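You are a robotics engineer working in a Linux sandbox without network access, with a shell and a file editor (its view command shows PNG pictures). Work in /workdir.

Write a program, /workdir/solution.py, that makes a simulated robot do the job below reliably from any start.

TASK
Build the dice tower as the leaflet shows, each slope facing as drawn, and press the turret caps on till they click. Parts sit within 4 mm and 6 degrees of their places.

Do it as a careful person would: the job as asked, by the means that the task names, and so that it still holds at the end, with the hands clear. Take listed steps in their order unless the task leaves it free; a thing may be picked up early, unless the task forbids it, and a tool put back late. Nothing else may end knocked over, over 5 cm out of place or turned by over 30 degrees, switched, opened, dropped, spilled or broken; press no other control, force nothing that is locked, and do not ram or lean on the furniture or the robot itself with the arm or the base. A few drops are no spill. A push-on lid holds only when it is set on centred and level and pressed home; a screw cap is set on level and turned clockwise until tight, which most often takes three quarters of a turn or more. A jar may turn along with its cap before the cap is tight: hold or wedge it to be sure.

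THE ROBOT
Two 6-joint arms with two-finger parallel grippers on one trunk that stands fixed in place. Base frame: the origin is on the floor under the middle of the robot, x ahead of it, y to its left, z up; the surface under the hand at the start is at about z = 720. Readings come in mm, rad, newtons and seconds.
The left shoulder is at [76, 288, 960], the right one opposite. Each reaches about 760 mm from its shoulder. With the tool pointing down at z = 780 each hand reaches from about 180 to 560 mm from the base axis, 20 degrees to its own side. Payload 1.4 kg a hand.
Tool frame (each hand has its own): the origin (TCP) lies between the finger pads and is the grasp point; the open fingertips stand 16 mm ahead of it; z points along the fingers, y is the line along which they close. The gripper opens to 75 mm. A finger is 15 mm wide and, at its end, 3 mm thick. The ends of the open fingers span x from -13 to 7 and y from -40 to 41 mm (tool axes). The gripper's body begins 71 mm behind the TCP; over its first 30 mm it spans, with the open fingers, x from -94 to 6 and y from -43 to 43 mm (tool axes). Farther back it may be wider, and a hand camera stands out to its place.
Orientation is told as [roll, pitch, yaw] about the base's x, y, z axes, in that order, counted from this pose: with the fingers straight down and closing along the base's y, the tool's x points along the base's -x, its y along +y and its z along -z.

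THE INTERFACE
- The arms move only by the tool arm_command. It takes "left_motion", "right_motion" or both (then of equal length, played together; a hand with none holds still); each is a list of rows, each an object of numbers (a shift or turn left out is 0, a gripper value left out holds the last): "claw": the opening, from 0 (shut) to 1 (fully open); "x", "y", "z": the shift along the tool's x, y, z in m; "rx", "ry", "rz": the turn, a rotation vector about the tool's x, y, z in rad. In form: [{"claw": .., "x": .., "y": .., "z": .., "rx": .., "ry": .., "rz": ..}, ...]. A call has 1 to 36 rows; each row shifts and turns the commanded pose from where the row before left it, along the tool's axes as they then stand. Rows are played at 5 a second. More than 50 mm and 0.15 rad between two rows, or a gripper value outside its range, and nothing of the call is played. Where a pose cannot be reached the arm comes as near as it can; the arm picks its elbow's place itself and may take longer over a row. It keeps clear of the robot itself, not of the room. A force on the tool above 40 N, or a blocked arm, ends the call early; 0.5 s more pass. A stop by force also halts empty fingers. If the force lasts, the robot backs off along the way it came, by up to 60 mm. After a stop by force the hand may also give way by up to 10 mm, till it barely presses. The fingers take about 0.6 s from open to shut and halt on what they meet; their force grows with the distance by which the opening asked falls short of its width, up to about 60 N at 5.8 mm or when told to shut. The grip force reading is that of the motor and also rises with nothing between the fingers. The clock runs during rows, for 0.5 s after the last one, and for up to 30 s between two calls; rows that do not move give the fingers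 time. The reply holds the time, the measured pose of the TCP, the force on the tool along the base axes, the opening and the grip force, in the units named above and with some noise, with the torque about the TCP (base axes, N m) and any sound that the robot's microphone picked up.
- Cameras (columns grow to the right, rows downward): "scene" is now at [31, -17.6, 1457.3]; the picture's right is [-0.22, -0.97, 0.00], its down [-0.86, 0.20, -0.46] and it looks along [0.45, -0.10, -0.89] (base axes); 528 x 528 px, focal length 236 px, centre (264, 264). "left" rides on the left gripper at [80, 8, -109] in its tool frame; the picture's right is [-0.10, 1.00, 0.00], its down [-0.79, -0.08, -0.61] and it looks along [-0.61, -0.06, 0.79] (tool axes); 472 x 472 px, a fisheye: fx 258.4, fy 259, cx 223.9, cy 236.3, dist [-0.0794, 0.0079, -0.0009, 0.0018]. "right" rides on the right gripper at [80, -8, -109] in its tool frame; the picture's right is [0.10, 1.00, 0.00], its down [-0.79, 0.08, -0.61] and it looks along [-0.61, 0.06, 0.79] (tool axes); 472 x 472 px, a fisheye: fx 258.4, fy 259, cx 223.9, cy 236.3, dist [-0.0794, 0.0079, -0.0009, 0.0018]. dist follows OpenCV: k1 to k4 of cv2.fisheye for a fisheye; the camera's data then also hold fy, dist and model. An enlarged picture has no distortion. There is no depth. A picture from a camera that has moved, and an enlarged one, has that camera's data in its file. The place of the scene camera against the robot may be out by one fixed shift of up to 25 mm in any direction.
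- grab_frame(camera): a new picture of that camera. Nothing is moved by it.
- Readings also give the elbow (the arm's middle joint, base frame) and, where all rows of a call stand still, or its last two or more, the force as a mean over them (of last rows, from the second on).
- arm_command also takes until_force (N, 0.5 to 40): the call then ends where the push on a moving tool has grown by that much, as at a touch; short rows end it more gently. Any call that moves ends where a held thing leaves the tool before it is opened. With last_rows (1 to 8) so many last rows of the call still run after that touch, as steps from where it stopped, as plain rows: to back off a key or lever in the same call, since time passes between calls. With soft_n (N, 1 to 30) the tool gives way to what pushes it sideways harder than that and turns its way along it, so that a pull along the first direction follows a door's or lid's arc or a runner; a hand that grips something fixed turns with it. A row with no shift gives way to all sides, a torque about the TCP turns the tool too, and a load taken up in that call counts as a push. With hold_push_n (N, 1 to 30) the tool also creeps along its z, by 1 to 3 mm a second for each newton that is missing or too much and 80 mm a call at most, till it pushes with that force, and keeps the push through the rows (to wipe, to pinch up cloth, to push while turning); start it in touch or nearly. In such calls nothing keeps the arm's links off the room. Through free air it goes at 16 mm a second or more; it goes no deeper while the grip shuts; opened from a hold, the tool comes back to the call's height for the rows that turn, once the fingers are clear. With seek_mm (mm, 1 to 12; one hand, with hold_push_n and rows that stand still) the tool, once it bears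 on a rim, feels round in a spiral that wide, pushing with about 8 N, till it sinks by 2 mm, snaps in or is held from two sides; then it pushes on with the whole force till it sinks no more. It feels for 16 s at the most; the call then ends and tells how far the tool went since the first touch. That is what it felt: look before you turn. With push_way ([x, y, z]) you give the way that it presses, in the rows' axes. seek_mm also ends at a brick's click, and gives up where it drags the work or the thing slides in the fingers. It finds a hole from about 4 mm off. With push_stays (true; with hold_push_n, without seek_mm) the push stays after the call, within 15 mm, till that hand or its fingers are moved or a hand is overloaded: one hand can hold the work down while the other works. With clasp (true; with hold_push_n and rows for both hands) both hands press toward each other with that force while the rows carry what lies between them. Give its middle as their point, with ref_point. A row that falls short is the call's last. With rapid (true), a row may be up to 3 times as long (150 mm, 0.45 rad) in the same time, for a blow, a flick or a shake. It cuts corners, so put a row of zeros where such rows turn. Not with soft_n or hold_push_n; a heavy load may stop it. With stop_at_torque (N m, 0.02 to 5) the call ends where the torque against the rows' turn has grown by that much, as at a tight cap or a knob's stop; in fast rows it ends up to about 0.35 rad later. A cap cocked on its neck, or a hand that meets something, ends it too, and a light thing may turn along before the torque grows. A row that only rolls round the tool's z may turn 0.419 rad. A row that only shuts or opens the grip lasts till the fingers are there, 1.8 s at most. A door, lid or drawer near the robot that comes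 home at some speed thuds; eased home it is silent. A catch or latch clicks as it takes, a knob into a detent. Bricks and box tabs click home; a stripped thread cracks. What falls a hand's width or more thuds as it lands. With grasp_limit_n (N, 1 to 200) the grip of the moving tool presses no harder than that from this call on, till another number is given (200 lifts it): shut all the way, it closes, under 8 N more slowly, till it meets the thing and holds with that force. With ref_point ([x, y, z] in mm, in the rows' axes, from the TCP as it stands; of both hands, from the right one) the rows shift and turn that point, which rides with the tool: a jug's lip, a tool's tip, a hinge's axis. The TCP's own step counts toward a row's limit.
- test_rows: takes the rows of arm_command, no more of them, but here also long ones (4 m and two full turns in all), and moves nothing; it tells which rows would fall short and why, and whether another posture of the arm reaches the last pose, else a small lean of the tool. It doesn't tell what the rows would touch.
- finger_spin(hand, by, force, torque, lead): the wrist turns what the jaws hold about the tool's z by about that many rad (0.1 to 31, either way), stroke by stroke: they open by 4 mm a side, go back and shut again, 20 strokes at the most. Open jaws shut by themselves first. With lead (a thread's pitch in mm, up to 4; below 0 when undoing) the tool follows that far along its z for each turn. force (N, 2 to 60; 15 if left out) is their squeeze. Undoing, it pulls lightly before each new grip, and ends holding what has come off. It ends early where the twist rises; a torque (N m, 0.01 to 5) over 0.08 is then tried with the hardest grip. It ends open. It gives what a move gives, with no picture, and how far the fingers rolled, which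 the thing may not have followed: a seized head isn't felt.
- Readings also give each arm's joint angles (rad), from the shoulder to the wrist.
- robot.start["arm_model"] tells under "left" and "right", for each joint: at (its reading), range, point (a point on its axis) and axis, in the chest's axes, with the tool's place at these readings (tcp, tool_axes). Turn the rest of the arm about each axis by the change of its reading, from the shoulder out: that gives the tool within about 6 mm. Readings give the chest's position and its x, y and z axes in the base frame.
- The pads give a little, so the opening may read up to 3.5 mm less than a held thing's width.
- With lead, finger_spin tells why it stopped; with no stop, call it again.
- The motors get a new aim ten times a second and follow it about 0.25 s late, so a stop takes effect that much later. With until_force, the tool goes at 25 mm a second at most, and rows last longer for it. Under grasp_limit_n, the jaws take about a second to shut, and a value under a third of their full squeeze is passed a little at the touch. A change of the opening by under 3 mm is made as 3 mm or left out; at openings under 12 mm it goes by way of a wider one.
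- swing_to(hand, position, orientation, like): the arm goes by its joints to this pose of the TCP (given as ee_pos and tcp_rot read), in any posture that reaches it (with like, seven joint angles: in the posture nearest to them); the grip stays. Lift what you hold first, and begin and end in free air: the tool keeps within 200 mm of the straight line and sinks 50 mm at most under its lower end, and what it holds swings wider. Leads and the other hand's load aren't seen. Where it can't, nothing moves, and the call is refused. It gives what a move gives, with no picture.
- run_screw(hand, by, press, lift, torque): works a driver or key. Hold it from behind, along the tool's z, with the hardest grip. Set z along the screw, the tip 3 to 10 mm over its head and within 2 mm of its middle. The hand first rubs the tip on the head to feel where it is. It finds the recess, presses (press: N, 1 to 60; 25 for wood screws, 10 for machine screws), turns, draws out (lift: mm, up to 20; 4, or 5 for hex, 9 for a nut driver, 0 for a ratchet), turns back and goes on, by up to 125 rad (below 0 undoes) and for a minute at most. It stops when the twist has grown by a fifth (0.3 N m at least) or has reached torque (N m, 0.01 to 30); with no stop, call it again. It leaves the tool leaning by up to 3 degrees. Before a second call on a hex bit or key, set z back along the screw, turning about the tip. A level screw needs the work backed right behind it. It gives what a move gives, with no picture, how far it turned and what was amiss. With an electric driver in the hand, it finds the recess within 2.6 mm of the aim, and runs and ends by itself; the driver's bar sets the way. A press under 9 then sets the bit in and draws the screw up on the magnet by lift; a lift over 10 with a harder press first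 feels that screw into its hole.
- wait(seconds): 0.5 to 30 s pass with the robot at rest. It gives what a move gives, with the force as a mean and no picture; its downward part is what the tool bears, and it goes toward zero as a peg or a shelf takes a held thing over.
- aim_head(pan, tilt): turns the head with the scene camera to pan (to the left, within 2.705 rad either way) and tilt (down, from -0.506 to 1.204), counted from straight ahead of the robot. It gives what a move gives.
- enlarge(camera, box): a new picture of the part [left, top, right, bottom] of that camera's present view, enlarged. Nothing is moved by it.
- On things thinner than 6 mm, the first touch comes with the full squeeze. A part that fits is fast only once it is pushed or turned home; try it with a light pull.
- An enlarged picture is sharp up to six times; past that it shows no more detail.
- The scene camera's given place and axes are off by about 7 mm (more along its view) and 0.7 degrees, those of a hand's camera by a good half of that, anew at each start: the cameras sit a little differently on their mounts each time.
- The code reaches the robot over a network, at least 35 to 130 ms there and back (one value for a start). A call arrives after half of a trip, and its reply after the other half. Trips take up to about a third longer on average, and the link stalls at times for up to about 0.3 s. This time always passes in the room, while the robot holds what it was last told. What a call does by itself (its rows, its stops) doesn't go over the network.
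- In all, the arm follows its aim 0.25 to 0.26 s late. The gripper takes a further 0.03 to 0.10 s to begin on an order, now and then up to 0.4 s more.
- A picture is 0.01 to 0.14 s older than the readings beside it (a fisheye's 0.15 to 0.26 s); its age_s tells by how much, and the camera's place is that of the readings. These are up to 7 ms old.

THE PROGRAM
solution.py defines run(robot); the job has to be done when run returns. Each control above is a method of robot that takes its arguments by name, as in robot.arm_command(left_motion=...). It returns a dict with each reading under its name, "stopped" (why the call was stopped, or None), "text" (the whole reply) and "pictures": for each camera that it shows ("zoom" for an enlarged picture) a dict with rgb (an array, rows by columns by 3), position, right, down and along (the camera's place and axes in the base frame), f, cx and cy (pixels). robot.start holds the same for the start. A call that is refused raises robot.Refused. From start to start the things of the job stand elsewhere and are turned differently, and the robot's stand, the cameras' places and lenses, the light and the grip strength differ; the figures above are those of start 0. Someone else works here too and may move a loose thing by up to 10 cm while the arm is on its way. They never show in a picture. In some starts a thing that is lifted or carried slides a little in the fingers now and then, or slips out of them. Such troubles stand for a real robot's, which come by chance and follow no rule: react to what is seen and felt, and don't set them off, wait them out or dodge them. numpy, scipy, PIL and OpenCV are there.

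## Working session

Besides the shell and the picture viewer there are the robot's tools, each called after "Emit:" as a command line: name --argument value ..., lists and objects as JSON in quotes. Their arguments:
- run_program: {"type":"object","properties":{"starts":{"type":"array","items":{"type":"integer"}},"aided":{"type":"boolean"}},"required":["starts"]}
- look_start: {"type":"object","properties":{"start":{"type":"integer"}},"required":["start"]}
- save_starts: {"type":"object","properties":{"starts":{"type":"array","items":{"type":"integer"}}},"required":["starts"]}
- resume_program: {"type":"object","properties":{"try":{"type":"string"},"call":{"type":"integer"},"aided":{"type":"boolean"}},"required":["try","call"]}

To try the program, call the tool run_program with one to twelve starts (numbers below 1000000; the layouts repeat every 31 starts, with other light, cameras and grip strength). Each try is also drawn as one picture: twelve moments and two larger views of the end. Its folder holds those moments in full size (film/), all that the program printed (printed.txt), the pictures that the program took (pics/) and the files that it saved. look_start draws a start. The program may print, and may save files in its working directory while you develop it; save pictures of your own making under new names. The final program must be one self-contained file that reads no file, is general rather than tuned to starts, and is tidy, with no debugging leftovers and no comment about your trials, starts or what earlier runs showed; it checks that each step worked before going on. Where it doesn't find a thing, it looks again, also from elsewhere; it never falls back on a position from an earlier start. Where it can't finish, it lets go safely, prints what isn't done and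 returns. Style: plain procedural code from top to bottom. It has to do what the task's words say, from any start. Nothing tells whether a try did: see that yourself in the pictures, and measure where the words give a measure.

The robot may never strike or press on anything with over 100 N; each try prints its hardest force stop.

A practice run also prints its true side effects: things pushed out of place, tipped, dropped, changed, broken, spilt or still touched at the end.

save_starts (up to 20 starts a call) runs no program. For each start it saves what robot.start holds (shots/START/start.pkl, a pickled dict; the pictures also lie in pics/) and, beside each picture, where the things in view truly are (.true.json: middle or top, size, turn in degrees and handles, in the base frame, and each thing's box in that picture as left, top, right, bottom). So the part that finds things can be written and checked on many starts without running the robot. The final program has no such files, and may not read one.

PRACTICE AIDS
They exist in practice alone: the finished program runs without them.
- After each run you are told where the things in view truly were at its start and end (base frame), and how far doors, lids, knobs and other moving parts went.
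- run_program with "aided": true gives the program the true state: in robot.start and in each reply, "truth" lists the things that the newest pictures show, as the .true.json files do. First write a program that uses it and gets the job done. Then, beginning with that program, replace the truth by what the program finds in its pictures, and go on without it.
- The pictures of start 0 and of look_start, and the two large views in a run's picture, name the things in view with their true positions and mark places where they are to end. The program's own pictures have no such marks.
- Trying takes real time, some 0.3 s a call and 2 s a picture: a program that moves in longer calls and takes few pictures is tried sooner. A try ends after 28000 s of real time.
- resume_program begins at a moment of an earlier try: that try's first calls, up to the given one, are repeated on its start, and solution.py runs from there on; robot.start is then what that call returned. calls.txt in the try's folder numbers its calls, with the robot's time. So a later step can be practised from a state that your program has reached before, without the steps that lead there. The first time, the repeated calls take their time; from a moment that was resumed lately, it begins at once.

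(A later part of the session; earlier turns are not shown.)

```bash
cd /workdir; cat src/8_track.py; cat tools/sol.py tools/tail.py tools/build.py
```

```text
# ---------------------------------------------------------------- keeping track of the parts

def the_base():
    return all_of("base")[0]


def built_in():
    return [thing for thing in world.things if thing.step]


def open_steps():
    return [step for step in STEPS if all(part.step is not step for part in built_in())]


def loose_parts():
    return [thing for thing in world.things
            if thing.kind in HOLDS and thing.kind != "base" and not thing.step and not holder_of(thing)]


def set_pose(part, pose):
    part.pose = pose
    if part.kind == "base":
        for thing in built_in():
            thing.pose = pose @ thing.seat


def middle_of(part):
    return moved(part.pose, KINDS[part.kind].model.middle)


def marks_on(part):
    edges = KINDS[part.kind].model.edges
    return moved(part.pose, edges[::len(edges) // 40 + 1])


def things_besides(*parts):
    things = world.things + [thing for arm in world.arms for thing in arm_things(arm)]
    return [thing for thing in things if thing not in parts]


def screens_besides(*parts):
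    return as_screens(things_besides(*parts))


def find_again(view, part, mm, degrees, good=0.55, trust=0.035):
    """Looks for a part near where it was, also as lying level, then a little farther off; tells whether it is there."""
    screens, level = screens_besides(part), None if part.racked else levelled(part.kind, part.pose)
    for scale in (1, 3):
        starts = [(part.pose, scale * degrees, 0)] + [(level, (0.6, 0.6, scale * degrees), 0.06)] * (level is not None)
        fits = [(*identify([view], part.kind, pose, np.multiply(scale, mm), doubt, screens, 0.25, 1 if part.racked else trust),
                 bonus) for pose, doubt, bonus in starts]
        pose, quality, _ = max(fits, key=lambda item: item[1] + item[2])
        if quality > good:
            set_pose(part, pose)
            return True
    return False


def find_anew(view, part, rests):
    """Looks all over a picture for a loose part that rests in one of these ways; tells whether it is there."""
    if part.racked or part.kind == "base":
        return False
    found = find_parts(view, part.kind, 1, rests, things_besides(part), 0.62)
    part.pose = found[0].pose if found else part.pose
    return bool(found)


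def look_at_part(arm, part, mm, degrees, trust=1.0):
    view = hand_view(arm, moved(part.pose, KINDS[part.kind].model.corners), 6 + 3 * np.max(mm))
    return (find_again(view, part, mm, degrees, 0.62, trust) or find_anew(view, part, KINDS[part.kind].rests)
            or find_again(view, part, mm, degrees, 0.55, trust))


def watch(arm, part, marks, first_eye, postures=()):
    """Brings a hand to where its camera sees the marks on a part best, and from another side than a first eye does.

    postures: those that the other arm will take, of which the first is in the picture. Tells if there is such a place.
    """
    point, working, found = marks.mean(0), [arm_things(other(arm), joints) for joints in postures], []
    screens = [thing for thing in sum(working[:1], world.things) if thing is not part and thing.kind not in UNSEEN]
    for farthest, room in ((380, 50), (420, 42), (520, 32)):
        options, eyes = viewpoints(arm, point, 190, farthest, sum(working, obstacles(arm)), room, 2.1)
        shares = share_in_sight(eyes, marks, screens)
        worth = (shares + 0.5 * length(np.cross(unit(eyes - point), unit(first_eye - point)))
                 - length(eyes - point) / 900 - span(options, joints_now(arm)) / 6000 + room / 200)
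        found += zip(worth, options)
        if len(options) and shares[worth.argmax()] > 0.6:
            break
    if found:
        travel(arm, max(found, key=lambda item: item[0])[1])
    return bool(found)


def look_closely(part):
    """Checks with a hand's camera a part whose pose is in doubt: it may lie nearer to the head or farther from it."""
    point, eye = middle_of(part), world.head[:3, 3]
    for arm in sorted(world.arms, key=lambda arm: length(point - arm.root[:3, 3])):
        park(other(arm))
        if watch(arm, part, marks_on(part), eye):
            view, screens = hand_view(arm, point, KINDS[part.kind].model.radius + 45), screens_besides(part)
            poses = [shift(*unit(eye - point) * nearer) @ part.pose for nearer in (0, 14, -14, 28, -28)]
            fits = [identify([view], part.kind, pose, 4, 5, screens, 0.3, 0.035) for pose in poses]
            for rests, enough in ((KINDS[part.kind].rests, 0.9), (any_rests(part.kind), 0.72)):
                if max(quality for _, quality in fits) < enough and find_anew(view, part, rests):
                    fits.append(identify([view], part.kind, part.pose, 2, 2, screens, 0.3, 0.035))
            fits = [(pose, quality * possible(part.kind, pose, things_besides(part))) for pose, quality in fits]
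            pose, quality = max(fits, key=lambda item: item[1] + 0.06 * (levelled(part.kind, item[0]) is not None))
            if quality > 0.55:
                part.pose, part.sure = pose, True
                return
    world.things.remove(part)
    world.mirages.append(part)
    raise Trouble(f"the {part.kind} is not where it seemed to be")


def search_for(view, kind, rests, good):
    """Looks for the parts of a kind that are not accounted for, resting in one of the given ways."""
    missing = sum(step.kind == kind for step in STEPS) - len(all_of(kind))
    for part in find_parts(view, kind, missing, rests, world.things, good) if missing > 0 else []:
        part.pose, part.sure = settled(kind, part.pose), False
        world.things.append(part)
        find_again(view, part, (3, 3, 0.5), 2)


def search_table(view, good):
    """Looks for all parts that are not accounted for: first as resting level, then as lying anyhow."""
    kinds = ("crown", "chute", "ramp", "cap", "post")
    for kind in kinds:
        upright, *others = KINDS[kind].rests
        for rests in ([upright, *others],) if kind == "cap" else ([upright], others):
            search_for(view, kind, rests, good)
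    for kind in (*kinds, "fence", "gate", "wall", "window"):
        search_for(view, kind, any_rests(kind), 0.68)


def hunt(kind):
    """Looks for a lost part that may lean or lie on something: with the head, then with the hands' cameras."""
    rests, known = any_rests(kind), len(all_of(kind))
    for arm in world.arms:
        park(arm)
    search_for(overview(), kind, rests, 0.5)
    for (x, y), arm in product(((480, 80), (330, 330), (560, 330), (260, 30)), world.arms):
        if len(all_of(kind)) > known:
            return
        park(other(arm))
        point = np.array([x, y * arm.side, TABLE])
        postures, eyes = viewpoints(arm, point, 300, 420, obstacles(arm), 50)
        if len(postures):
            travel(arm, postures[(unit(eyes - point)[:, 2] + world.dice.uniform(0, 0.3, len(eyes))).argmax()])
            search_for(hand_view(arm, point, 230), kind, rests, 0.5)
    if len(all_of(kind)) == known:
        world.mirages = []
        raise Trouble(f"a {kind} is missing")


def find_tower(view):
    """Looks over the whole table for the base with all that has been built on it."""
    base, parts = the_base(), built_in()
    pieces = [solid(moved(part.seat, piece.points), piece.paint) for part in parts for piece in KINDS[part.kind].model.solids]
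    KINDS["tower"] = kind_of(model(base_pieces() + pieces, 4.0), "brown")
    found = find_parts(view, "tower", 1, [UPRIGHT], all_of("rack") + all_of("leaflet"), unsure=4)
    if not found:
        raise Trouble("the base is not to be seen")
    set_pose(base, found[0].pose)


def survey():
    """With the arms out of the way, checks where everything is and looks for what has gone astray."""
    for arm in world.arms:
        park(arm)
    view = overview()
    if not holder_of(the_base()) and not find_again(view, the_base(), (3, 3, 1), 1):
        find_tower(view)
    for part in loose_parts():
        before, screens = part.pose, [thing for thing in world.things if thing is not part and thing.kind not in UNSEEN]
        if find_again(view, part, (3, 3, 1.5), 2.5, 0.5):
            if near(part.kind, before, part.pose, 7, 6):
                part.pose = before
            else:
                part.sure = part.racked = False
        elif (part.failures or not part.racked) and share_in_sight(world.head[None, :3, 3], marks_on(part), screens)[0] > 0.6:
            world.things.remove(part)
    search_table(view, 0.72)


def first_survey(tilt):
    """Finds the base and the rack, calibrates the arms and the cameras on them, and finds the loose parts."""
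    for arm in world.arms:
        park(arm)
    world.things = all_of("mast") + all_of("trunk")
    world.robot.aim_head(pan=0.0, tilt=tilt)
    note(world.robot.wait(seconds=0.5))
    world.head = camera_pose(world.robot.grab_frame(camera="scene")["pictures"]["scene"])
    view = overview()
    map_table(view)
    found = [part for kind in ("base", "full_rack") for part in find_parts(view, kind, 1, [UPRIGHT], world.things, unsure=12)]
    if len(found) < 2:
        raise Trouble("the base and the rack are not to be seen")
    base, rack = found
    base_as_seen, clutter = base.pose, new_thing("clutter", shift(0, 0, TABLE))
    world.things += [base, rack, clutter]
    calibrate_arms(base)
    view = overview()
    calibrate_head(view, base, rack, base_as_seen)
    world.things.remove(clutter)
    rack.kind = "rack"
    map_table(view)
    take_stock(view, rack)
    search_table(view, 0.55)
    for part in loose_parts():
        part.sure = levelled(part.kind, part.pose) is not None


def get_bearings():
    for tilt in (1.0, 0.92, 1.08, 1.0):
        try:
            return first_survey(tilt)
        except (Trouble, ValueError) as trouble:
            print(f"Trying again: {trouble}.")
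    raise Trouble("the parts are not to be seen")
import os; os.environ['OPENBLAS_NUM_THREADS']='1'
import glob,pickle,time,sys,json
for _f in sorted(glob.glob('/workdir/src/[0-9]*.py')): exec(compile(open(_f).read(),_f,'exec'))
from mont import mont
np.set_printoptions(linewidth=200,suppress=True,precision=2)
def load(run): return {e['n']:e for e in pickle.load(open(f'/workdir/runs/{run}/log.pkl','rb'))}
def pic(e): return list(e['r']['pictures'].values())[0]
def draw(v,bodies,screens=(),scale=1,crop=None,im=None):
    if im is None: im=cv2.resize(np.ascontiguousarray(v.rgb[:,:,::-1]),None,fx=scale,fy=scale,interpolation=cv2.INTER_CUBIC)
    U=[]
    for b in bodies:
        i=seen_edges(v,b,[*bodies,*screens])
        if not len(i): continue
        u,n,_,_=trace(v,b,i); d,s=nearest_edge(v,u,n,2); U.append(u)
        for p,dd,ss in zip((u+.5)*scale-.5,d,s):
            cv2.circle(im,(int(round(p[0]*8)),int(round(p[1]*8))),5,(0,255,0) if abs(dd)<0.9 and ss>0.03 else (255,0,255),-1,cv2.LINE_AA,3)
    if crop and U:
        U=np.vstack(U)*scale; lo=np.maximum(U.min(0)-crop,0).astype(int); hi=(U.max(0)+crop).astype(int); im=im[lo[1]:hi[1],lo[0]:hi[0]]
    return im
NAMES={'dice tower base':'base','dice ramp':'ramp','dice chute':'chute','corner post':'post','wall panel':'wall','window panel':'window','gate panel':'gate','tower crown':'crown','end fence':'fence','turret cap':'cap'}
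def true_pose(t):
    k=NAMES[t['name']]; return k,shift(*t['centre'])@turn(Z,np.radians(t['yaw']))@shift(*-KINDS[k].model.middle)
def mosaic(L):
    T=[pic(e) for e in L.values() if e['tag']=='tile']; lo=np.min([(-t['cx'],-t['cy']) for t in T],0); hi=np.max([(528-t['cx'],528-t['cy']) for t in T],0)
    im=np.zeros((int(hi[1]-lo[1])+1,int(hi[0]-lo[0])+1,3),np.uint8)
    for t in T:
        M=np.array([[1,0,-t['cx']-lo[0]],[0,1,-t['cy']-lo[1]]]); cv2.warpAffine(t['rgb'],M,im.shape[1::-1],im,cv2.INTER_CUBIC,cv2.BORDER_TRANSPARENT)
    return {**T[0],'rgb':im,'cx':-lo[0],'cy':-lo[1]}
def load_world(st):
    d=pickle.load(open(f'/workdir/shots/world{st}.pkl','rb')); world.__dict__.update(d); world.things=[new_thing(t.kind,t.pose) for t in d['things']]+[new_thing(k,shift(0,0,720)) for k in ('mast','trunk')]
    world.arms=[new_arm('left',1),new_arm('right',-1)]; world.dice=np.random.default_rng(0); world.mirages=[]; world.clicks=0
    for a in world.arms: a.reading=np.array([0.9*a.side,0.3,1.4,1.3,0,0]); a.mount=shift(80,8*a.side,-109)
    if not hasattr(world,'grasps'): world.grasps={k:grasps_of(k) for k in HOLDS}
def unflat(x, seen):
    if x[0] == 'R':
        if x[2] not in seen: seen[x[2]] = Record(); seen[x[2]].__dict__.update({k: unflat(v, seen) for k, v in x[1].items()})
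        return seen[x[2]]
    if x[0] in 'LT': return (list if x[0] == 'L' else tuple)(unflat(v, seen) for v in x[1])
    return x[1]
def states(run):
    out=[]
    with open(f'/workdir/runs/{run}/states.pkl','rb') as f:
        while True:
            try: out.append(pickle.load(f))
            except EOFError: return out
class Replay:
    def __init__(s,run,n): s.run=run; s.n=n
    def enlarge(s,**k):
        s.n+=1; return {'pictures':{'zoom':saved_pic(s.run,s.n)}}
def saved_pic(run,n):
    calls=[int(l.split()[0]) for l in open(f'/workdir/runs/{run}/calls.txt') if 'enlarge' in l]
    files=sorted(glob.glob(f'/workdir/runs/{run}/pics/*_zoom.png'),key=lambda f:int(os.path.basename(f).split('_')[0]))
    p=files[calls.index(n)-len(calls)][:-4]; c=json.load(open(p+'.json')); c['rgb']=cv2.imread(p+'.png')[:,:,::-1].copy(); return c
def restore(run,s):
    w,args=unflat(s[4],{}); world.__dict__.update(w.__dict__); world.robot=Replay(run,s[0]); world.lenses=pickle.load(open(f'/workdir/runs/{run}/lenses.pkl','rb'))
    if not hasattr(world,'grasps'): world.grasps={k:grasps_of(k) for k in HOLDS}
    return args
def state_at(run,n,name): return [s for s in states(run) if s[0]==n and s[2]==name][-1]
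import builtins
LAST=Record(fit=None)
_fit0=fit
def fit(views,bodies,screens=(),*a,**k):
    _fit0(views,bodies,screens,*a,**k); LAST.fit=(views,bodies,screens); LAST.all=getattr(LAST,'all',[])[-30:]+[LAST.fit]
def overlays(f=None,scale=1.5):
    views,bodies,screens=f or LAST.fit; return [draw(v,bodies,screens,scale) for v in views]
import pickle, time, traceback, os
OPT = dict(m.split('=') for m in MODE if '=' in m)
D = Record(n=0, t=0.0, depth=0, trace=open('trace.txt', 'w', buffering=1), states={}, last=None, t0=time.time(), readings=[])
def say(*a): D.trace.write('%4d %6.1f %s%s\n' % (D.n, D.t, ' ' * D.depth, ' '.join(str(x) for x in a)))
def fmt(v, k=1): return '[' + ' '.join('%.*f' % (k, x) for x in np.ravel(v)) + ']'
class Logged:
    def __init__(self, robot): self.robot = robot; self.start = robot.start; self.Refused = robot.Refused
    def __getattr__(self, name):
        def call(**kw):
            r = getattr(self.robot, name)(**kw); D.n += 1
            if 'time' in r:
                D.t = r['time']; D.last = r
                D.readings.append((D.n, name, {k: v for k, v in r.items() if k not in ('pictures', 'text', 'truth')}, [a.aim for a in getattr(world, 'arms', [])]))
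                odd = {k: v for k, v in r.items() if not k.startswith(('left', 'right', 'chest', 'head', 'time', 'text', 'pictures', 'truth', 'stops')) and v is not None}
                odd.update({i: l for i, l in enumerate(r['text'].split('\n')) if not l.startswith(('left_', 'right_', 'chest', 'head', 'time')) and 'joints allow' not in l and 'so far' not in l and l.strip() and l not in getattr(D, 'told', ())})
                D.told = getattr(D, 'told', set()) | {l for l in odd.values() if isinstance(l, str) and not any(w in l for w in ('click', 'thud', 'sound', 'stop'))}
                if odd: say('!!', str(odd)[:200])
            if r.get('truth'): D.truth = r['truth']; D.readings.append((D.n, 'truth', D.truth, None))
            return r
        return call
def state(*extra):
    return pickle.dumps((D.n, {k: v for k, v in world.__dict__.items() if k not in ('robot', 'lenses', 'grasps')}, extra))
def flat(x):
    if isinstance(x, Record): return ('R', {k: flat(v) for k, v in x.__dict__.items()}, id(x))
    if isinstance(x, (list, tuple)): return ('L' if isinstance(x, list) else 'T', [flat(v) for v in x])
    return ('V', x)
def unflat(x, seen):
    if x[0] == 'R':
        if x[2] not in seen: seen[x[2]] = Record(); seen[x[2]].__dict__.update({k: unflat(v, seen) for k, v in x[1].items()})
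        return seen[x[2]]
    if x[0] in 'LT': return (list if x[0] == 'L' else tuple)(unflat(v, seen) for v in x[1])
    return x[1]
def snap(name, args):
    w = Record(**{k: v for k, v in world.__dict__.items() if k not in ('robot', 'lenses', 'grasps')})
    with open('states.pkl', 'ab') as f: pickle.dump((D.n, D.t, name, getattr(D, 'step', -1), flat([w, list(args)])), f)
def brief(x):
    if isinstance(x, Record):
        if hasattr(x, 'side'): return x.name
        if hasattr(x, 'failures'): return '%s@%s' % (x.kind, fmt([*x.pose[:3, 3], np.degrees(heading(x.pose)), np.degrees(np.arccos(min(x.pose[2, 2], 1)))], 0))
        if hasattr(x, 'entries'): return 'step%d' % [i for i, s in enumerate(STEPS) if s.kind == x.kind and np.allclose(s.seat, x.seat)][0]
        if hasattr(x, 'aside'): return 'place%s' % fmt([*x.pose[:3, 3], np.degrees(heading(x.pose))], 0)
        if hasattr(x, 'width'): return 'grasp%s' % fmt([*moved(x.pose, (0, 0, PAD)), x.width], 0)
        return ''
    if isinstance(x, np.ndarray) and x.shape == (4, 4): return 'T%s' % fmt([*x[:3, 3], np.degrees(np.arccos(np.clip(-x[2, 2], -1, 1)))], 0)
    if isinstance(x, (float, np.floating)): return '%.2f' % x
    if isinstance(x, (bool, np.bool_, int, str)): return str(x)
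    if isinstance(x, tuple): return ' '.join(brief(v) for v in x)
    return ''
def hook(name, before=True, after=None, keep=False):
    inner = globals()[name]
    def outer(*a, **k):
        if name == 'do_step': D.step = STEPS.index(open_steps()[0])
        if keep: snap(name, a)
        if before: say(name, brief(a), D.step if name == 'do_step' else '')
        D.depth += 1; t0 = time.process_time(); n0 = D.n; p0 = [x.pose.copy() for x in a if hasattr(x, 'failures')]
        try: r = inner(*a, **k)
        except (Trouble, Replan, ValueError) as e:
            if not hasattr(e, 'told'): e.told = True; say('RAISE', name, repr(e), traceback.format_exc() if isinstance(e, ValueError) else '')
            raise
        finally: D.depth -= 1
        told = after and after(r, a, Record(cpu=time.process_time() - t0, calls=D.n - n0, p0=p0))
        if told not in (None, ''): say('=', name, told)
        return r
    globals()[name] = outer
def change(a, b): s = to_step(inverse(a) @ b); return fmt(b[:3, 3] - a[:3, 3]) + fmt(np.degrees(a[:3, :3] @ s[3:]))
for name in ('take', 'set_down', 'build_in', 'survey', 'back_off', 'hunt', 'look_closely', 'put_back', 'find_tower', 'let_go', 'post_watch', 'hover_at', 'first_survey'): hook(name, keep=name in ('survey', 'post_watch', 'hunt', 'look_closely', 'drag', 'check_seat'))
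hook('do_step', keep=True)
hook('check_seat', True, lambda r, a, i: '%s %s' % (r, D.fit), True)
hook('plan_hop', False, lambda r, a, i: 'None ' + brief(a[0]) if r is None else brief((r.arm, Record(pose=inverse(a[0].pose) @ r.tools[0], width=r.width), r.tools[0], r.place, r.tools[1], len(r.tools) // 2)) + ' q' + fmt(joints_for(r.arm, r.tools[0]), 2) + fmt(joints_for(r.arm, r.tools[1]), 2) + ' cpu %.1f' % i.cpu, True)
hook('line_up', False, lambda r, a, i: '%.2f in %d' % (r, i.calls))
hook('lower_to', True, lambda r, a, i: '%s h %.1f' % (r, height_over(a[1], a[0].held)))
hook('push_on', False, lambda r, a, i: fmt(a[1]) + ' z %.1f F' % hand_pose(a[0])[2, 3] + fmt(D.last[a[0].name + '_contact_force']) + (' h %.1f' % height_over(open_steps()[0], a[0].held) if a[0].held else ''))
hook('enter', False, lambda r, a, i: '%s h %.1f' % (r, height_over(a[1], a[0].held)))
_jiggle = jiggle
def jiggle(arm, step, down, aside, *more):
    c = KINDS[step.kind].model.corners; h = height_over(step, arm.held); _jiggle(arm, step, down, aside, *more)
    say('= jiggle', down, aside, 'h %.1f -> %.1f top %.1f' % (h, height_over(step, arm.held), height_over(step, arm.held, c[c[:, 2] == 0])), 'off', fmt((inverse(entry_pose(step, arm.held, 0)) @ arm.held.pose)[:2, 3]))
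hook('set_fingers', False, lambda r, a, i: '%.1f -> %.1f' % (a[1], a[0].gap))
hook('route', False, lambda r, a, i: '%s %d cpu %.1f' % (a[0].name, len(r), i.cpu))
hook('sight_base', False, lambda r, a, i: bool(r))
hook('calibrate_arms', False, lambda r, a, i: ' '.join(fmt(x.offsets * 1e3, 0) for x in world.arms))
hook('search_table', False, lambda r, a, i: ' '.join(brief(t) for t in loose_parts()) + ' cpu %.1f' % i.cpu)
_identify, _fit, _follow = identify, fit, follow
def identify(*a, **k):
    r = _identify(*a, **k); D.q = getattr(D, 'q', [])[-1:] + [r[1]]; return r
def fit(views, bodies, *a, **k):
    _fit(views, bodies, *a, **k); D.fit = ' '.join('%.0f/%d' % (b.agree * 100, b.count) for b in bodies)
def follow(arm, path, *a, **k):
    r = _follow(arm, path, *a, **k)
    if OPT.get('moves'): say('.', arm.name, len(path), 'miss', fmt(hand_pose(arm)[:3, 3] - tool_pose(arm, np.array(path[-1]))[:3, 3]), fmt((joints_now(arm) - path[-1]) * 1e3, 0))
    return r
NAMES = {'dice tower base':'base','dice ramp':'ramp','dice chute':'chute','corner post':'post','wall panel':'wall','window panel':'window','gate panel':'gate','tower crown':'crown','end fence':'fence','turret cap':'cap'}
def vs_truth(part):
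    c = [np.array(t['centre']) for t in getattr(D, 'truth', []) if NAMES.get(t.get('name')) == part.kind and 'centre' in t]
    return ' vs truth ' + fmt(min((middle_of(part) - x for x in c), key=length)) if c else ''
hook('look_at_part', False, lambda r, a, i: '%s q %.2f %s tilt %.1f' % (r, D.q[-1], change(i.p0[0], a[1].pose), np.degrees(np.arccos(min(a[1].pose[2, 2], 1)))) + vs_truth(a[1]), True)
hook('find_in_fingers', False, lambda r, a, i: '%s q %.2f grip %s' % (r, D.q[-1], fmt(to_step(a[0].grip) * (1, 1, 1, 57.3, 57.3, 57.3))) + vs_truth(a[0].held), True)
hook('allow_for_sliding', False, lambda r, a, i: 'SLID ' + change(i.p0[0], a[1].pose) if length(i.p0[0][:3, 3] - a[1].pose[:3, 3]) > 1 else '')
hook('look_at_work', False, lambda r, a, i: '%s d %s in base %s cpu %.1f' % (D.fit, change(i.p0[0], a[1].pose), fmt(to_step(inverse(the_base().pose) @ a[1].pose) * (1, 1, 1, 57.3, 57.3, 57.3)), i.cpu) + vs_truth(a[1]), True)
_run, _open_steps, _persist, _set_up, _get_bearings = run, open_steps, persist, set_up, get_bearings
D.order = eval('list(%s)' % OPT.get('steps', 'range(17)'))
def open_steps():
    left = _open_steps(); return [STEPS[k] for k in D.order if STEPS[k] in left]
def persist():
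    try: _persist()
    except Trouble as e:
        if not OPT.get('skip') or open_steps()[0].kind not in ('fence', 'cap', *PANELS): raise
        print('skipping', e); D.order.remove(STEPS.index(open_steps()[0]))
        for arm in world.arms: withdraw(arm)
def resumed(robot):
    folder, n = OPT['resume'].split(':'); folder = '/workdir/runs/' + folder
    world.lenses = pickle.load(open(folder + '/lenses.pkl', 'rb')); world.grasps = {kind: grasps_of(kind) for kind in HOLDS}; world.robot = robot
    with open(folder + '/states.pkl', 'rb') as f:
        while True:
            s = pickle.load(f)
            if s[0] == int(n) and s[2] == 'do_step': break
    world.__dict__.update(unflat(s[4], {})[0].__dict__); D.n, D.t = s[0], s[1]
    for part in built_in(): part.step = min(STEPS, key=lambda k: (k.kind != part.kind, length(k.seat[:3, 3] - part.seat[:3, 3])))
def set_up(robot):
    (resumed if 'resume' in OPT else _set_up)(robot); pickle.dump(world.lenses, open('lenses.pkl', 'wb'))
def get_bearings():
    if 'resume' not in OPT: _get_bearings()
#EXTRA
def run(robot):
    try: _run(Logged(robot))
    except Exception: print(traceback.format_exc()[-700:]); say(traceback.format_exc())
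    finally:
        pickle.dump(D.readings, open('readings.pkl', 'wb')); print('calls', D.n, 'sim', D.t, 'real %.0f cpu %.0f' % (time.time() - D.t0, time.process_time()))
import glob,sys
def source(): return ''.join(open(f).read() for f in sorted(glob.glob('/workdir/src/[0-9]*.py')))
if __name__=='__main__':
    s=source()
    if len(sys.argv)>1: s+='\n\nMODE=%r\n'%sys.argv[1:]+open('/workdir/tools/tail.py').read().replace('#EXTRA',''.join(open('/workdir/tools/%s.py'%a[6:]).read() for a in sys.argv if a.startswith('extra=')))
    open('/workdir/solution.py','w').write(s); print(s.count('\n'),'lines')
```

```bash
cd /workdir; cat src/3_find.py; ls tools shots | head -120
```

```text
# ---------------------------------------------------------------- finding things on the table

# Redness, yellowness and log brightness of each paint, and how far the first two may stray.
PAINTS = dict(brown=(0.15, 0.10, -0.6, 0.05), felt=(-0.17, 0.18, -0.8, 0.05), dowel=(0.05, 0.10, 0.5, 0.04),
              green=(-0.28, 0.29, -0.6, 0.08), pale=(0.02, 0.05, 0.3, 0.045), orange=(0.32, 0.18, -0.2, 0.06),
              wood=(0.22, 0.15, -0.6, 0.07), brick=(0.07, 0.11, 0.35, 0.045), red=(0.45, 0.06, -0.6, 0.07),
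              glass=(-0.05, 0.02, 0.05, 0.05), grey=(-0.01, 0.01, -0.15, 0.035), yellow=(0.14, 0.30, -0.2, 0.06),
              blue=(-0.09, -0.24, -0.2, 0.09), table=(-0.01, 0.02, 0.0, 0.03), board=(0.09, 0.13, 0.3, 0.04),
              paper=(0.0, 0.01, 0.7, 0.03))
PAINT_NUMBER = {name: k for k, name in enumerate(PAINTS)}
UNSEEN = ("leaflet", "mast", "trunk", "clutter")


def paint_likeness():
    """For each paint, how like it every one of 32 x 32 x 32 colours is."""
    r, g, b = (np.indices((32, 32, 32)).reshape(3, -1) * 8 + 9) / 94
    total = r + g + b
    return np.array([np.exp(-0.5 * (((r - g) / total - red) ** 2 + ((g - b) / total - yellow) ** 2) / stray ** 2
                            - 0.5 * ((np.log(total / 3) - bright) / 0.9) ** 2)
                     for red, yellow, bright, stray in PAINTS.values()], np.float32)


LIKENESS = paint_likeness()


def colour_numbers(rgb):
    levels = rgb.astype(np.uint16) >> 3
    return levels[..., 0] << 10 | levels[..., 1] << 5 | levels[..., 2]


def likeness(view, points, paints):
    """How like the given paints the picture is where it shows these points of the room."""
    u = np.round(pixels(view, moved(inverse(chained(view.chain)), points))).astype(int).clip(0, view.size - 1)
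    return LIKENESS[paints, colour_numbers(view.rgb[u[..., 1], u[..., 0]])]


def paint_numbers(names):
    return np.array([PAINT_NUMBER[name] for name in names], int)


def colour_match(views, thing, screens):
    """How well the faces of a fitted body have the colours that they should, from 0 to 1; low if they hardly show."""
    shape, pose, found = thing.model, chained(thing.chain), []
    for view in views:
        eye = moved(inverse(pose), chained(view.chain)[:3, 3])
        i = np.flatnonzero((unit(eye - shape.spots[:900]) * shape.normals[:900]).sum(1) > 0.15)
        i = in_sight(view, thing, shape.spots, i, [thing, *screens])
        found += list(likeness(view, moved(pose, shape.spots[i]), paint_numbers(shape.paints[i])))
    return np.minimum(np.array(found) * 2, 1).sum() / max(len(found), len(shape.spots[:900]) / 10)


def map_table(view):
    """Notes the outlines of the table and of the boards on it, and where the leaflet stands."""
    grid = np.stack(np.meshgrid(np.arange(170, 900, 4), np.arange(-700, 700, 4), [TABLE + 4], indexing="ij"), -1)[:, :, 0]
    u = np.round(pixels(view, moved(inverse(chained(view.chain)), grid))).astype(int).clip(0, view.size - 1)
    bright = view.rgb[u[..., 1], u[..., 0]].mean(-1)
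    grey, wooden = (likeness(view, grid, PAINT_NUMBER[name]) for name in ("table", "board"))
    bright /= np.median(bright[grey > 0.3])

    def patches(mask, least):
        mask = cv2.morphologyEx(mask.astype(np.uint8), cv2.MORPH_OPEN, np.ones((3, 3), np.uint8))
        _, labels, stats, _ = cv2.connectedComponentsWithStats(mask, connectivity=4)
        return [grid[labels == k][:, :2].astype(np.float32) for k in np.flatnonzero(stats[:, 4] > least) if k]

    world.table = cv2.convexHull(np.vstack(patches((grey > 0.1) & (bright > 0.68) & (bright < 1.4), 800)))
    world.boards = [moved(rack.pose, list(product((-40, 240), (-120, 120), [0])))[:, :2] for rack in all_of("rack")]
    if world.boards:
        wooden_top = (wooden > 0.3) & (depth_inside(world.table, grid) > 0) & (depth_inside(world.boards[0], grid) < -90)
        world.boards += [cv2.boxPoints(cv2.minAreaRect(patch)) for patch in patches(wooden_top, 800)]
    paper = patches((bright > 1.4) & (likeness(view, grid, PAINT_NUMBER["paper"]) > 0.1) & (grid[..., 0] > 560), 300)
    if paper:
        rim = cv2.convexHull(np.vstack(paper))[:, 0]
        sides = np.roll(rim, -1, 0) - rim
        k = sides[:, 1].argmin()
        pose = shift(*rim[k], TABLE) @ turn(Z, np.arctan2(sides[k, 0], -sides[k, 1]))
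        local = moved(inverse(pose), np.c_[np.vstack(paper), np.zeros(sum(map(len, paper)))])
        foot = local[local[:, 0] < 30, 1]
        pose = pose @ shift(0, (foot.min() + foot.max()) / 2)
        world.things = [thing for thing in world.things if thing.kind != "leaflet"] + [new_thing("leaflet", pose)]


def new_thing(kind, pose):
    """step and seat: the step that has built a part in, and where it sits on the base; rise: how far it has to be
    lifted to be free; racked: whether it stands in the rack; sure: whether its pose is known well enough to take it;
    home: where it was last taken from; failures: the arm's number and the tool's pose for each grasp that has led to trouble."""
    return Record(kind=kind, pose=pose, step=None, seat=None, rise=KINDS[kind].rise, racked=False, sure=True, home=pose,
                  failures=[])


def all_of(kind):
    return [thing for thing in world.things if thing.kind == kind]


def depth_inside(polygon, points):
    """How far inside a convex outline the points are; outside it is below zero."""
    sides = ConvexHull(polygon.reshape(-1, 2)).equations
    return -(points[..., :2] @ sides[:, :2].T + sides[:, 2]).max(-1)


def ground(points, inset=0):
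    """The height of the table or board under the points, with the boards taken as smaller by an inset."""
    on_board = np.zeros(np.shape(points)[:-1], bool)
    for board in world.boards:
        on_board |= depth_inside(board, points) > inset
    return TABLE + BOARD * on_board


def resting(kind, rest):
    """The pose of a part that rests in this way with its middle over the origin. A rest's height leaves a gap under it."""
    shape = KINDS[kind].model
    x, y, _ = moved(rest, shape.middle)
    return shift(-x, -y, rest[2, 3] - moved(rest, shape.corners)[:, 2].min()) @ rest


def scan(view, kind, rest, places, step, screens):
    """Tries a resting part at each place with every heading; gives the best score and pose for each place."""
    shape, camera, lying = KINDS[kind].model, chained(view.chain), resting(kind, rest)
    folds = KINDS[kind].folds if abs(rest[2, 2]) > 0.99 else 1
    count = int(np.ceil(6 * length(moved(lying, shape.corners)[:, :2]).max() / step / folds))
    poses = turn(Z, np.arange(count) * 2 * np.pi / folds / count) @ lying
    centre = places.mean(0)
    eyes = moved(inverse(shift(*centre) @ poses), camera[:3, 3])

    def template(points, facing, fewest, most):
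        order = np.random.default_rng(0).permutation(len(points))
        i = order[np.argsort(~facing[:, order], axis=1, kind="stable")[:, :most]]
        room = moved(poses, points[i]) + centre
        clear = np.take_along_axis(facing, i, 1).ravel() & ~hidden(shape.solids, eyes.repeat(i.shape[1], 0), points[i].reshape(-1, 3))
        for screen in screens:
            into = inverse(chained(screen.chain))
            clear &= ~hidden(screen.model.solids, moved(into, camera[:3, 3]), moved(into, room.reshape(-1, 3)))
        clear = clear.reshape(i.shape)
        return i, moved(inverse(camera), room).astype(np.float32), (clear / np.maximum(clear.sum(1, keepdims=True), fewest))

    def lookup(points, offsets):
        p = points[None] + offsets[:, None, None]
        scale = np.float32(view.f) / p[..., 2]
        return [(p[..., k] * scale + np.float32(view.centre[k] + 0.5)).astype(np.int32).clip(0, view.size[k] - 1) for k in (1, 0)]

    i, edges, edge_share = template(shape.edges, facing_edges(shape, eyes), 36, 110)
    way = pixels(view, edges + shape.along[i] @ np.swapaxes(poses[:, :3, :3], 1, 2) @ camera[:3, :3]) - pixels(view, edges)
    direction = direction_number(way[..., ::-1] * (-1, 1))
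    facing = (unit(eyes[:, None] - shape.spots[:300]) * shape.normals[:300]).sum(-1) > 0.15
    j, spots, spot_share = template(shape.spots[:300], facing, len(shape.spots[:300]) / 9, 40)
    paints, worth = paint_numbers(shape.paints[:300])[j], edge_worth(0.45 * step * view.f / length(camera[:3, 3] - centre))
    scores = []
    for offsets in np.array_split(((places - centre) @ camera[:3, :3]).astype(np.float32), len(places) * count // 3000 + 1):
        row, column = lookup(edges, offsets)
        lines = (worth[edge_distances(view)[direction, row, column]] * edge_share).sum(-1)
        row, column = lookup(spots, offsets)
        colours = (np.minimum(2 * LIKENESS[paints, colour_numbers(view.rgb[row, column])], 1) * spot_share).sum(-1)
        scores.append(lines * (0.15 + colours))
    scores = np.vstack(scores)
    return scores.max(1), poses[scores.argmax(1)]


def candidates(view, kind, rest, places, step, screens, most):
    """The best separate poses for a resting part among those places that show its paint nearby."""
    shape, lying = KINDS[kind].model, resting(kind, rest)
    spots = moved(spins(4) @ lying, shape.spots[shape.paints == KINDS[kind].paint][:10]).reshape(-1, 3)
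    places = places[(likeness(view, places[:, None] + spots, PAINT_NUMBER[KINDS[kind].paint]) > 0.3).mean(1) > 0.2]
    cells, found = np.floor(places[:, :2] / 130), []
    for cell in np.unique(cells, axis=0):
        some = places[(cells == cell).all(1)]
        scores, poses = scan(view, kind, rest, some, step, screens)
        found += [(scores[k], shift(*some[k]) @ poses[k], some[k]) for k in np.argsort(-scores)[:60]]
    best = []
    for score, pose, place in sorted(found, key=lambda item: -item[0]):
        if len(best) < most and all(length(place - other) > 2.2 * step for _, _, other in best):
            best.append((score, pose, place))
    return [(score, pose) for score, pose, _ in best]


def untwisted(kind, pose, before):
    """The turn of a round part about its own axis cannot be seen, so it is left as it was before."""
    return pose @ turn(Z, -to_step(inverse(before) @ pose)[5]) if KINDS[kind].folds > 4 else pose


def refine(views, kind, pose, mm, degrees, screens=(), axes=np.eye(4)):
    """Fits one part near a pose; gives the fitted pose, and how well its edges and its colours agree, from 0 to 1."""
    shape = KINDS[kind].model
    part = body(shape, hinge(pose, moved(pose, shape.middle), mm, degrees, axes))
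    search(views, [part], part.chain[0], screens)
    fit(views, [part], screens, (4, 3, 2, 2))
    return untwisted(kind, chained(part.chain), pose), part.agree * min(part.count / 25, 1), colour_match(views, part, screens)


def near(kind, a, b, mm, degrees):
    """Whether two poses of a part are within so many mm and degrees, counting turns that look the same as none."""
    middle = KINDS[kind].model.middle
    angle = min(length(to_step(inverse(a @ spin) @ b)[3:]) for spin in spins(KINDS[kind].folds))
    if KINDS[kind].folds > 4:
        angle = np.arccos(min(a[:3, 2] @ b[:3, 2], 1))
    return length(moved(a, middle) - moved(b, middle)) < mm and np.degrees(angle) < degrees


def possible(kind, pose, things, mm=8):
    """Whether a part can lie so, give or take some mm: not sunk in the ground or in one of the things, and not afloat."""
    points = moved(pose, np.vstack([KINDS[kind].model.spots[:150], KINDS[kind].model.corners]))
    height = (points[:, 2] - ground(points, 4)).min()
    gaps = np.array([box_distances(points, thing.pose, KINDS[thing.kind].model.boxes) for thing in things])
    return height > -mm and min(height, gaps.min()) < mm + 4 and (gaps[:, :150] < 1.5).mean(1).max() < 0.25 + 0.35 * (kind in PLATES)


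def any_rests(kind):
    """The ways in which a fallen part may rest: level, on top of something, or leaning at any angle."""
    polars = np.arange(0.35, 3 if kind in ("crown", "cap") else 1.8, 0.35)
    leaning = [turn(Y, polar) @ spin for polar, count in zip(polars, np.round(18 * np.sin(polars)).astype(int))
               for spin in spins(count)[:count // KINDS[kind].folds + 1]]
    return [lifted(rest, height) for rest in KINDS[kind].rests for height in (0, 12, 25)] + leaning


def box_distances(points, pose, boxes):
    local = moved(inverse(pose), points)[..., None, :]
    beyond = np.maximum(boxes[:, 0] - local, local - boxes[:, 1])
    return (length(np.maximum(beyond, 0)) + np.minimum(beyond.max(-1), 0)).min(-1)


def as_screens(things):
    return [body(KINDS[thing.kind].model, [link(thing.pose)]) for thing in things if thing.kind not in UNSEEN]


def identify(views, kind, pose, mm, degrees, screens=(), colour_share=0.6, trust=0.0):
    """Like refine, but also tries the part turned in the ways that look much the same; gives a pose and its quality.

    Another turn has to be better by trust than the given one; with a trust of 1, none is tried.
    """
    fits = [refine(views, kind, pose, mm, degrees, screens)]
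    fits += [refine(views, kind, fits[0][0] @ flip, 1.5, 1.5, screens) for flip in KINDS[kind].lookalikes if trust < 1]
    for (turned, edges, _), flip in zip(fits[1:], KINDS[kind].lookalikes):
        if edges > fits[0][1]:
            fits[0] = max(fits[0], refine(views, kind, turned @ flip, 1.5, 1.5, screens), key=lambda item: item[1])
    fits = [(pose, edges * (1 - colour_share + colour_share * colours)) for pose, edges, colours in fits]
    return max(fits, key=lambda item: item[1] + 0.06 * (item[0][2, 2] > 0.9) + trust * (item is fits[0]))


def levelled(kind, pose, most=0.22):
    """The pose turned about the part's middle so that it lies as it would at rest, or None if that takes a wider turn."""
    if KINDS[kind].folds > 4:
        ups = [np.r_[unit(pose[2, :2]) * length(rest[2, :2]), rest[2, 2]] for rest in KINDS[kind].rests]
    else:
        ups = [(rest @ spin)[2, :3] for rest in KINDS[kind].rests for spin in spins(KINDS[kind].folds)]
    up = pose[:3, :3] @ max(ups, key=lambda up: up @ pose[2, :3])
    middle, axis = moved(pose, KINDS[kind].model.middle), np.cross(up, UP)
    righting = from_step(np.r_[0, 0, 0, unit(axis) * np.arcsin(min(length(axis), 1))])
    return shift(*middle) @ righting @ shift(*-middle) @ pose if up[2] > np.cos(most) else None


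def settled(kind, pose, mm=10):
    """The pose at which a part rests on the table or on a board, if one is within so many mm of the given pose."""
    level = levelled(kind, pose, min(mm / KINDS[kind].model.radius, 0.22))
    if level is None:
        return pose
    if KINDS[kind].folds > 4:
        level = level @ turn(Z, np.arctan2(level[2, 1], level[2, 0]))
    corners = moved(level, KINDS[kind].model.corners)
    drop = corners[:, 2].min() - ground(corners.mean(0))
    return shift(0, 0, -drop) @ level if abs(drop) < mm else pose


def other_readings(eye, kind, pose):
    """Poses that look the same from an eye: not sunk in the ground and, for a plate, also slanting the other way."""
    shape, poses = KINDS[kind].model, [pose]
    ray = unit(eye - moved(pose, shape.middle))
    if kind in PLATES:
        twin = pose @ shift(*shape.middle)
        twin[:3, :3] = (np.eye(3) - 2 * np.outer(ray, ray)) @ pose[:3, :3] * (1, -1, 1)
        poses.append(twin @ shift(*-shape.middle))
    corners = moved(np.array(poses), shape.corners)
    depths = (ground(corners, 4) - corners[..., 2]).max(1).clip(0)
    return [shift(*ray * depth / max(ray[2], 0.3)) @ pose for pose, depth in zip(poses, depths)]


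def find_parts(view, kind, wanted, rests, known, good=0.55, unsure=2.0):
    """Looks over the whole table for so many parts of a kind, besides the things that are known."""
    anyhow = len(rests) > len(KINDS[kind].rests)
    unsure, degrees, fineness = (2 * unsure, 6, 10) if anyhow else (unsure, 3, 14)
    step = np.clip(KINDS[kind].model.radius / fineness, 4, 9)
    places = np.stack(np.meshgrid(np.arange(160, 810, step), np.arange(-680, 680, step), [0.0]), -1).reshape(-1, 3)
    places[:, 2] = ground(places)
    local = moved(inverse(chained(view.chain)), places)
    pictured = (np.abs(pixels(view, local) / view.size - 0.5) < 0.5).all(1) & (local[:, 2] > 2 * KINDS[kind].model.radius)
    places = places[pictured & (depth_inside(world.table, places) > -15)]
    for leaflet in all_of("leaflet"):
        places = places[box_distances(places + UP, leaflet.pose, KINDS["leaflet"].model.boxes) > 0]
    screens, found = as_screens(known), []
    tried = [item for rest in rests for item in candidates(view, kind, rest, places, step, screens, 3 * wanted + 2)]
    tried.sort(key=lambda item: -item[0])
    tried = [(score * 0.97 ** sum(near(kind, pose, better, 40, 181) for _, better in tried[:k]), pose)
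             for k, (score, pose) in enumerate(tried[:150]) if score > 0.5 * tried[0][0]]
    fitted = [identify([view], kind, pose, (0.55 * step, 0.55 * step, unsure), degrees, screens)
              for _, pose in sorted(tried, key=lambda item: -item[0])[:4 * wanted + min(2 * len(rests), 40)]]
    if anyhow:
        fitted = [identify([view], kind, pose, 2, 4, screens)
                  for first, _ in fitted for pose in other_readings(chained(view.chain)[:3, 3], kind, first)]
    for pose, quality in sorted(fitted, key=lambda item: -item[1] - 0.05 * (levelled(kind, item[0], 0.08) is not None)):
        mirage = any(thing.kind == kind and near(kind, thing.pose, pose, 12, 12) for thing in world.mirages)
        if len(found) < wanted and quality > good and not mirage and possible(kind, pose, known + found, 3 * unsure):
            found.append(new_thing(kind, pose))
    return found


def take_stock(view, rack):
    """Notes the parts that stand in the rack, and tells the panels apart by their colours."""
    for kind, place in STOCK:
        part, others = new_thing(kind, rack.pose @ place), [new_thing(k, rack.pose @ p) for k, p in STOCK if p is not place]
        if kind in PANELS:
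            part.kind = max(PANELS, key=lambda panel: colour_match(
                [view], body(KINDS[panel].model, [link(part.pose)]), as_screens(others)))
        part.racked = True
        world.things.append(part)
shots:
0
1
10
11
12
13
14
15
16
17
18
19
2
3
4
5
6
7
8
9
world0.pkl
world1.pkl
world2.pkl
world3.pkl
world4.pkl
world5.pkl
world6.pkl
world7.pkl
world8.pkl
world9.pkl

tools:
body.py
build.py
cal.py
caps.py
desc.py
drift.py
drop.py
drop2.py
drop3.py
dry.py
dry2.py
dry3.py
ed.py
fall.py
fence.py
first.py
flat.py
forces.py
ins.py
lg.py
lost.py
m1.py
m2.py
m3.py
m4.py
m5.py
m6.py
meas.py
mont.py
names.py
phys.py
rp.py
rp2.py
s
seats.py
show
sol.py
t1.py
t2.py
t3.py
tail.py
top.py
topv.py
trial.py
tru.py
why.py
```

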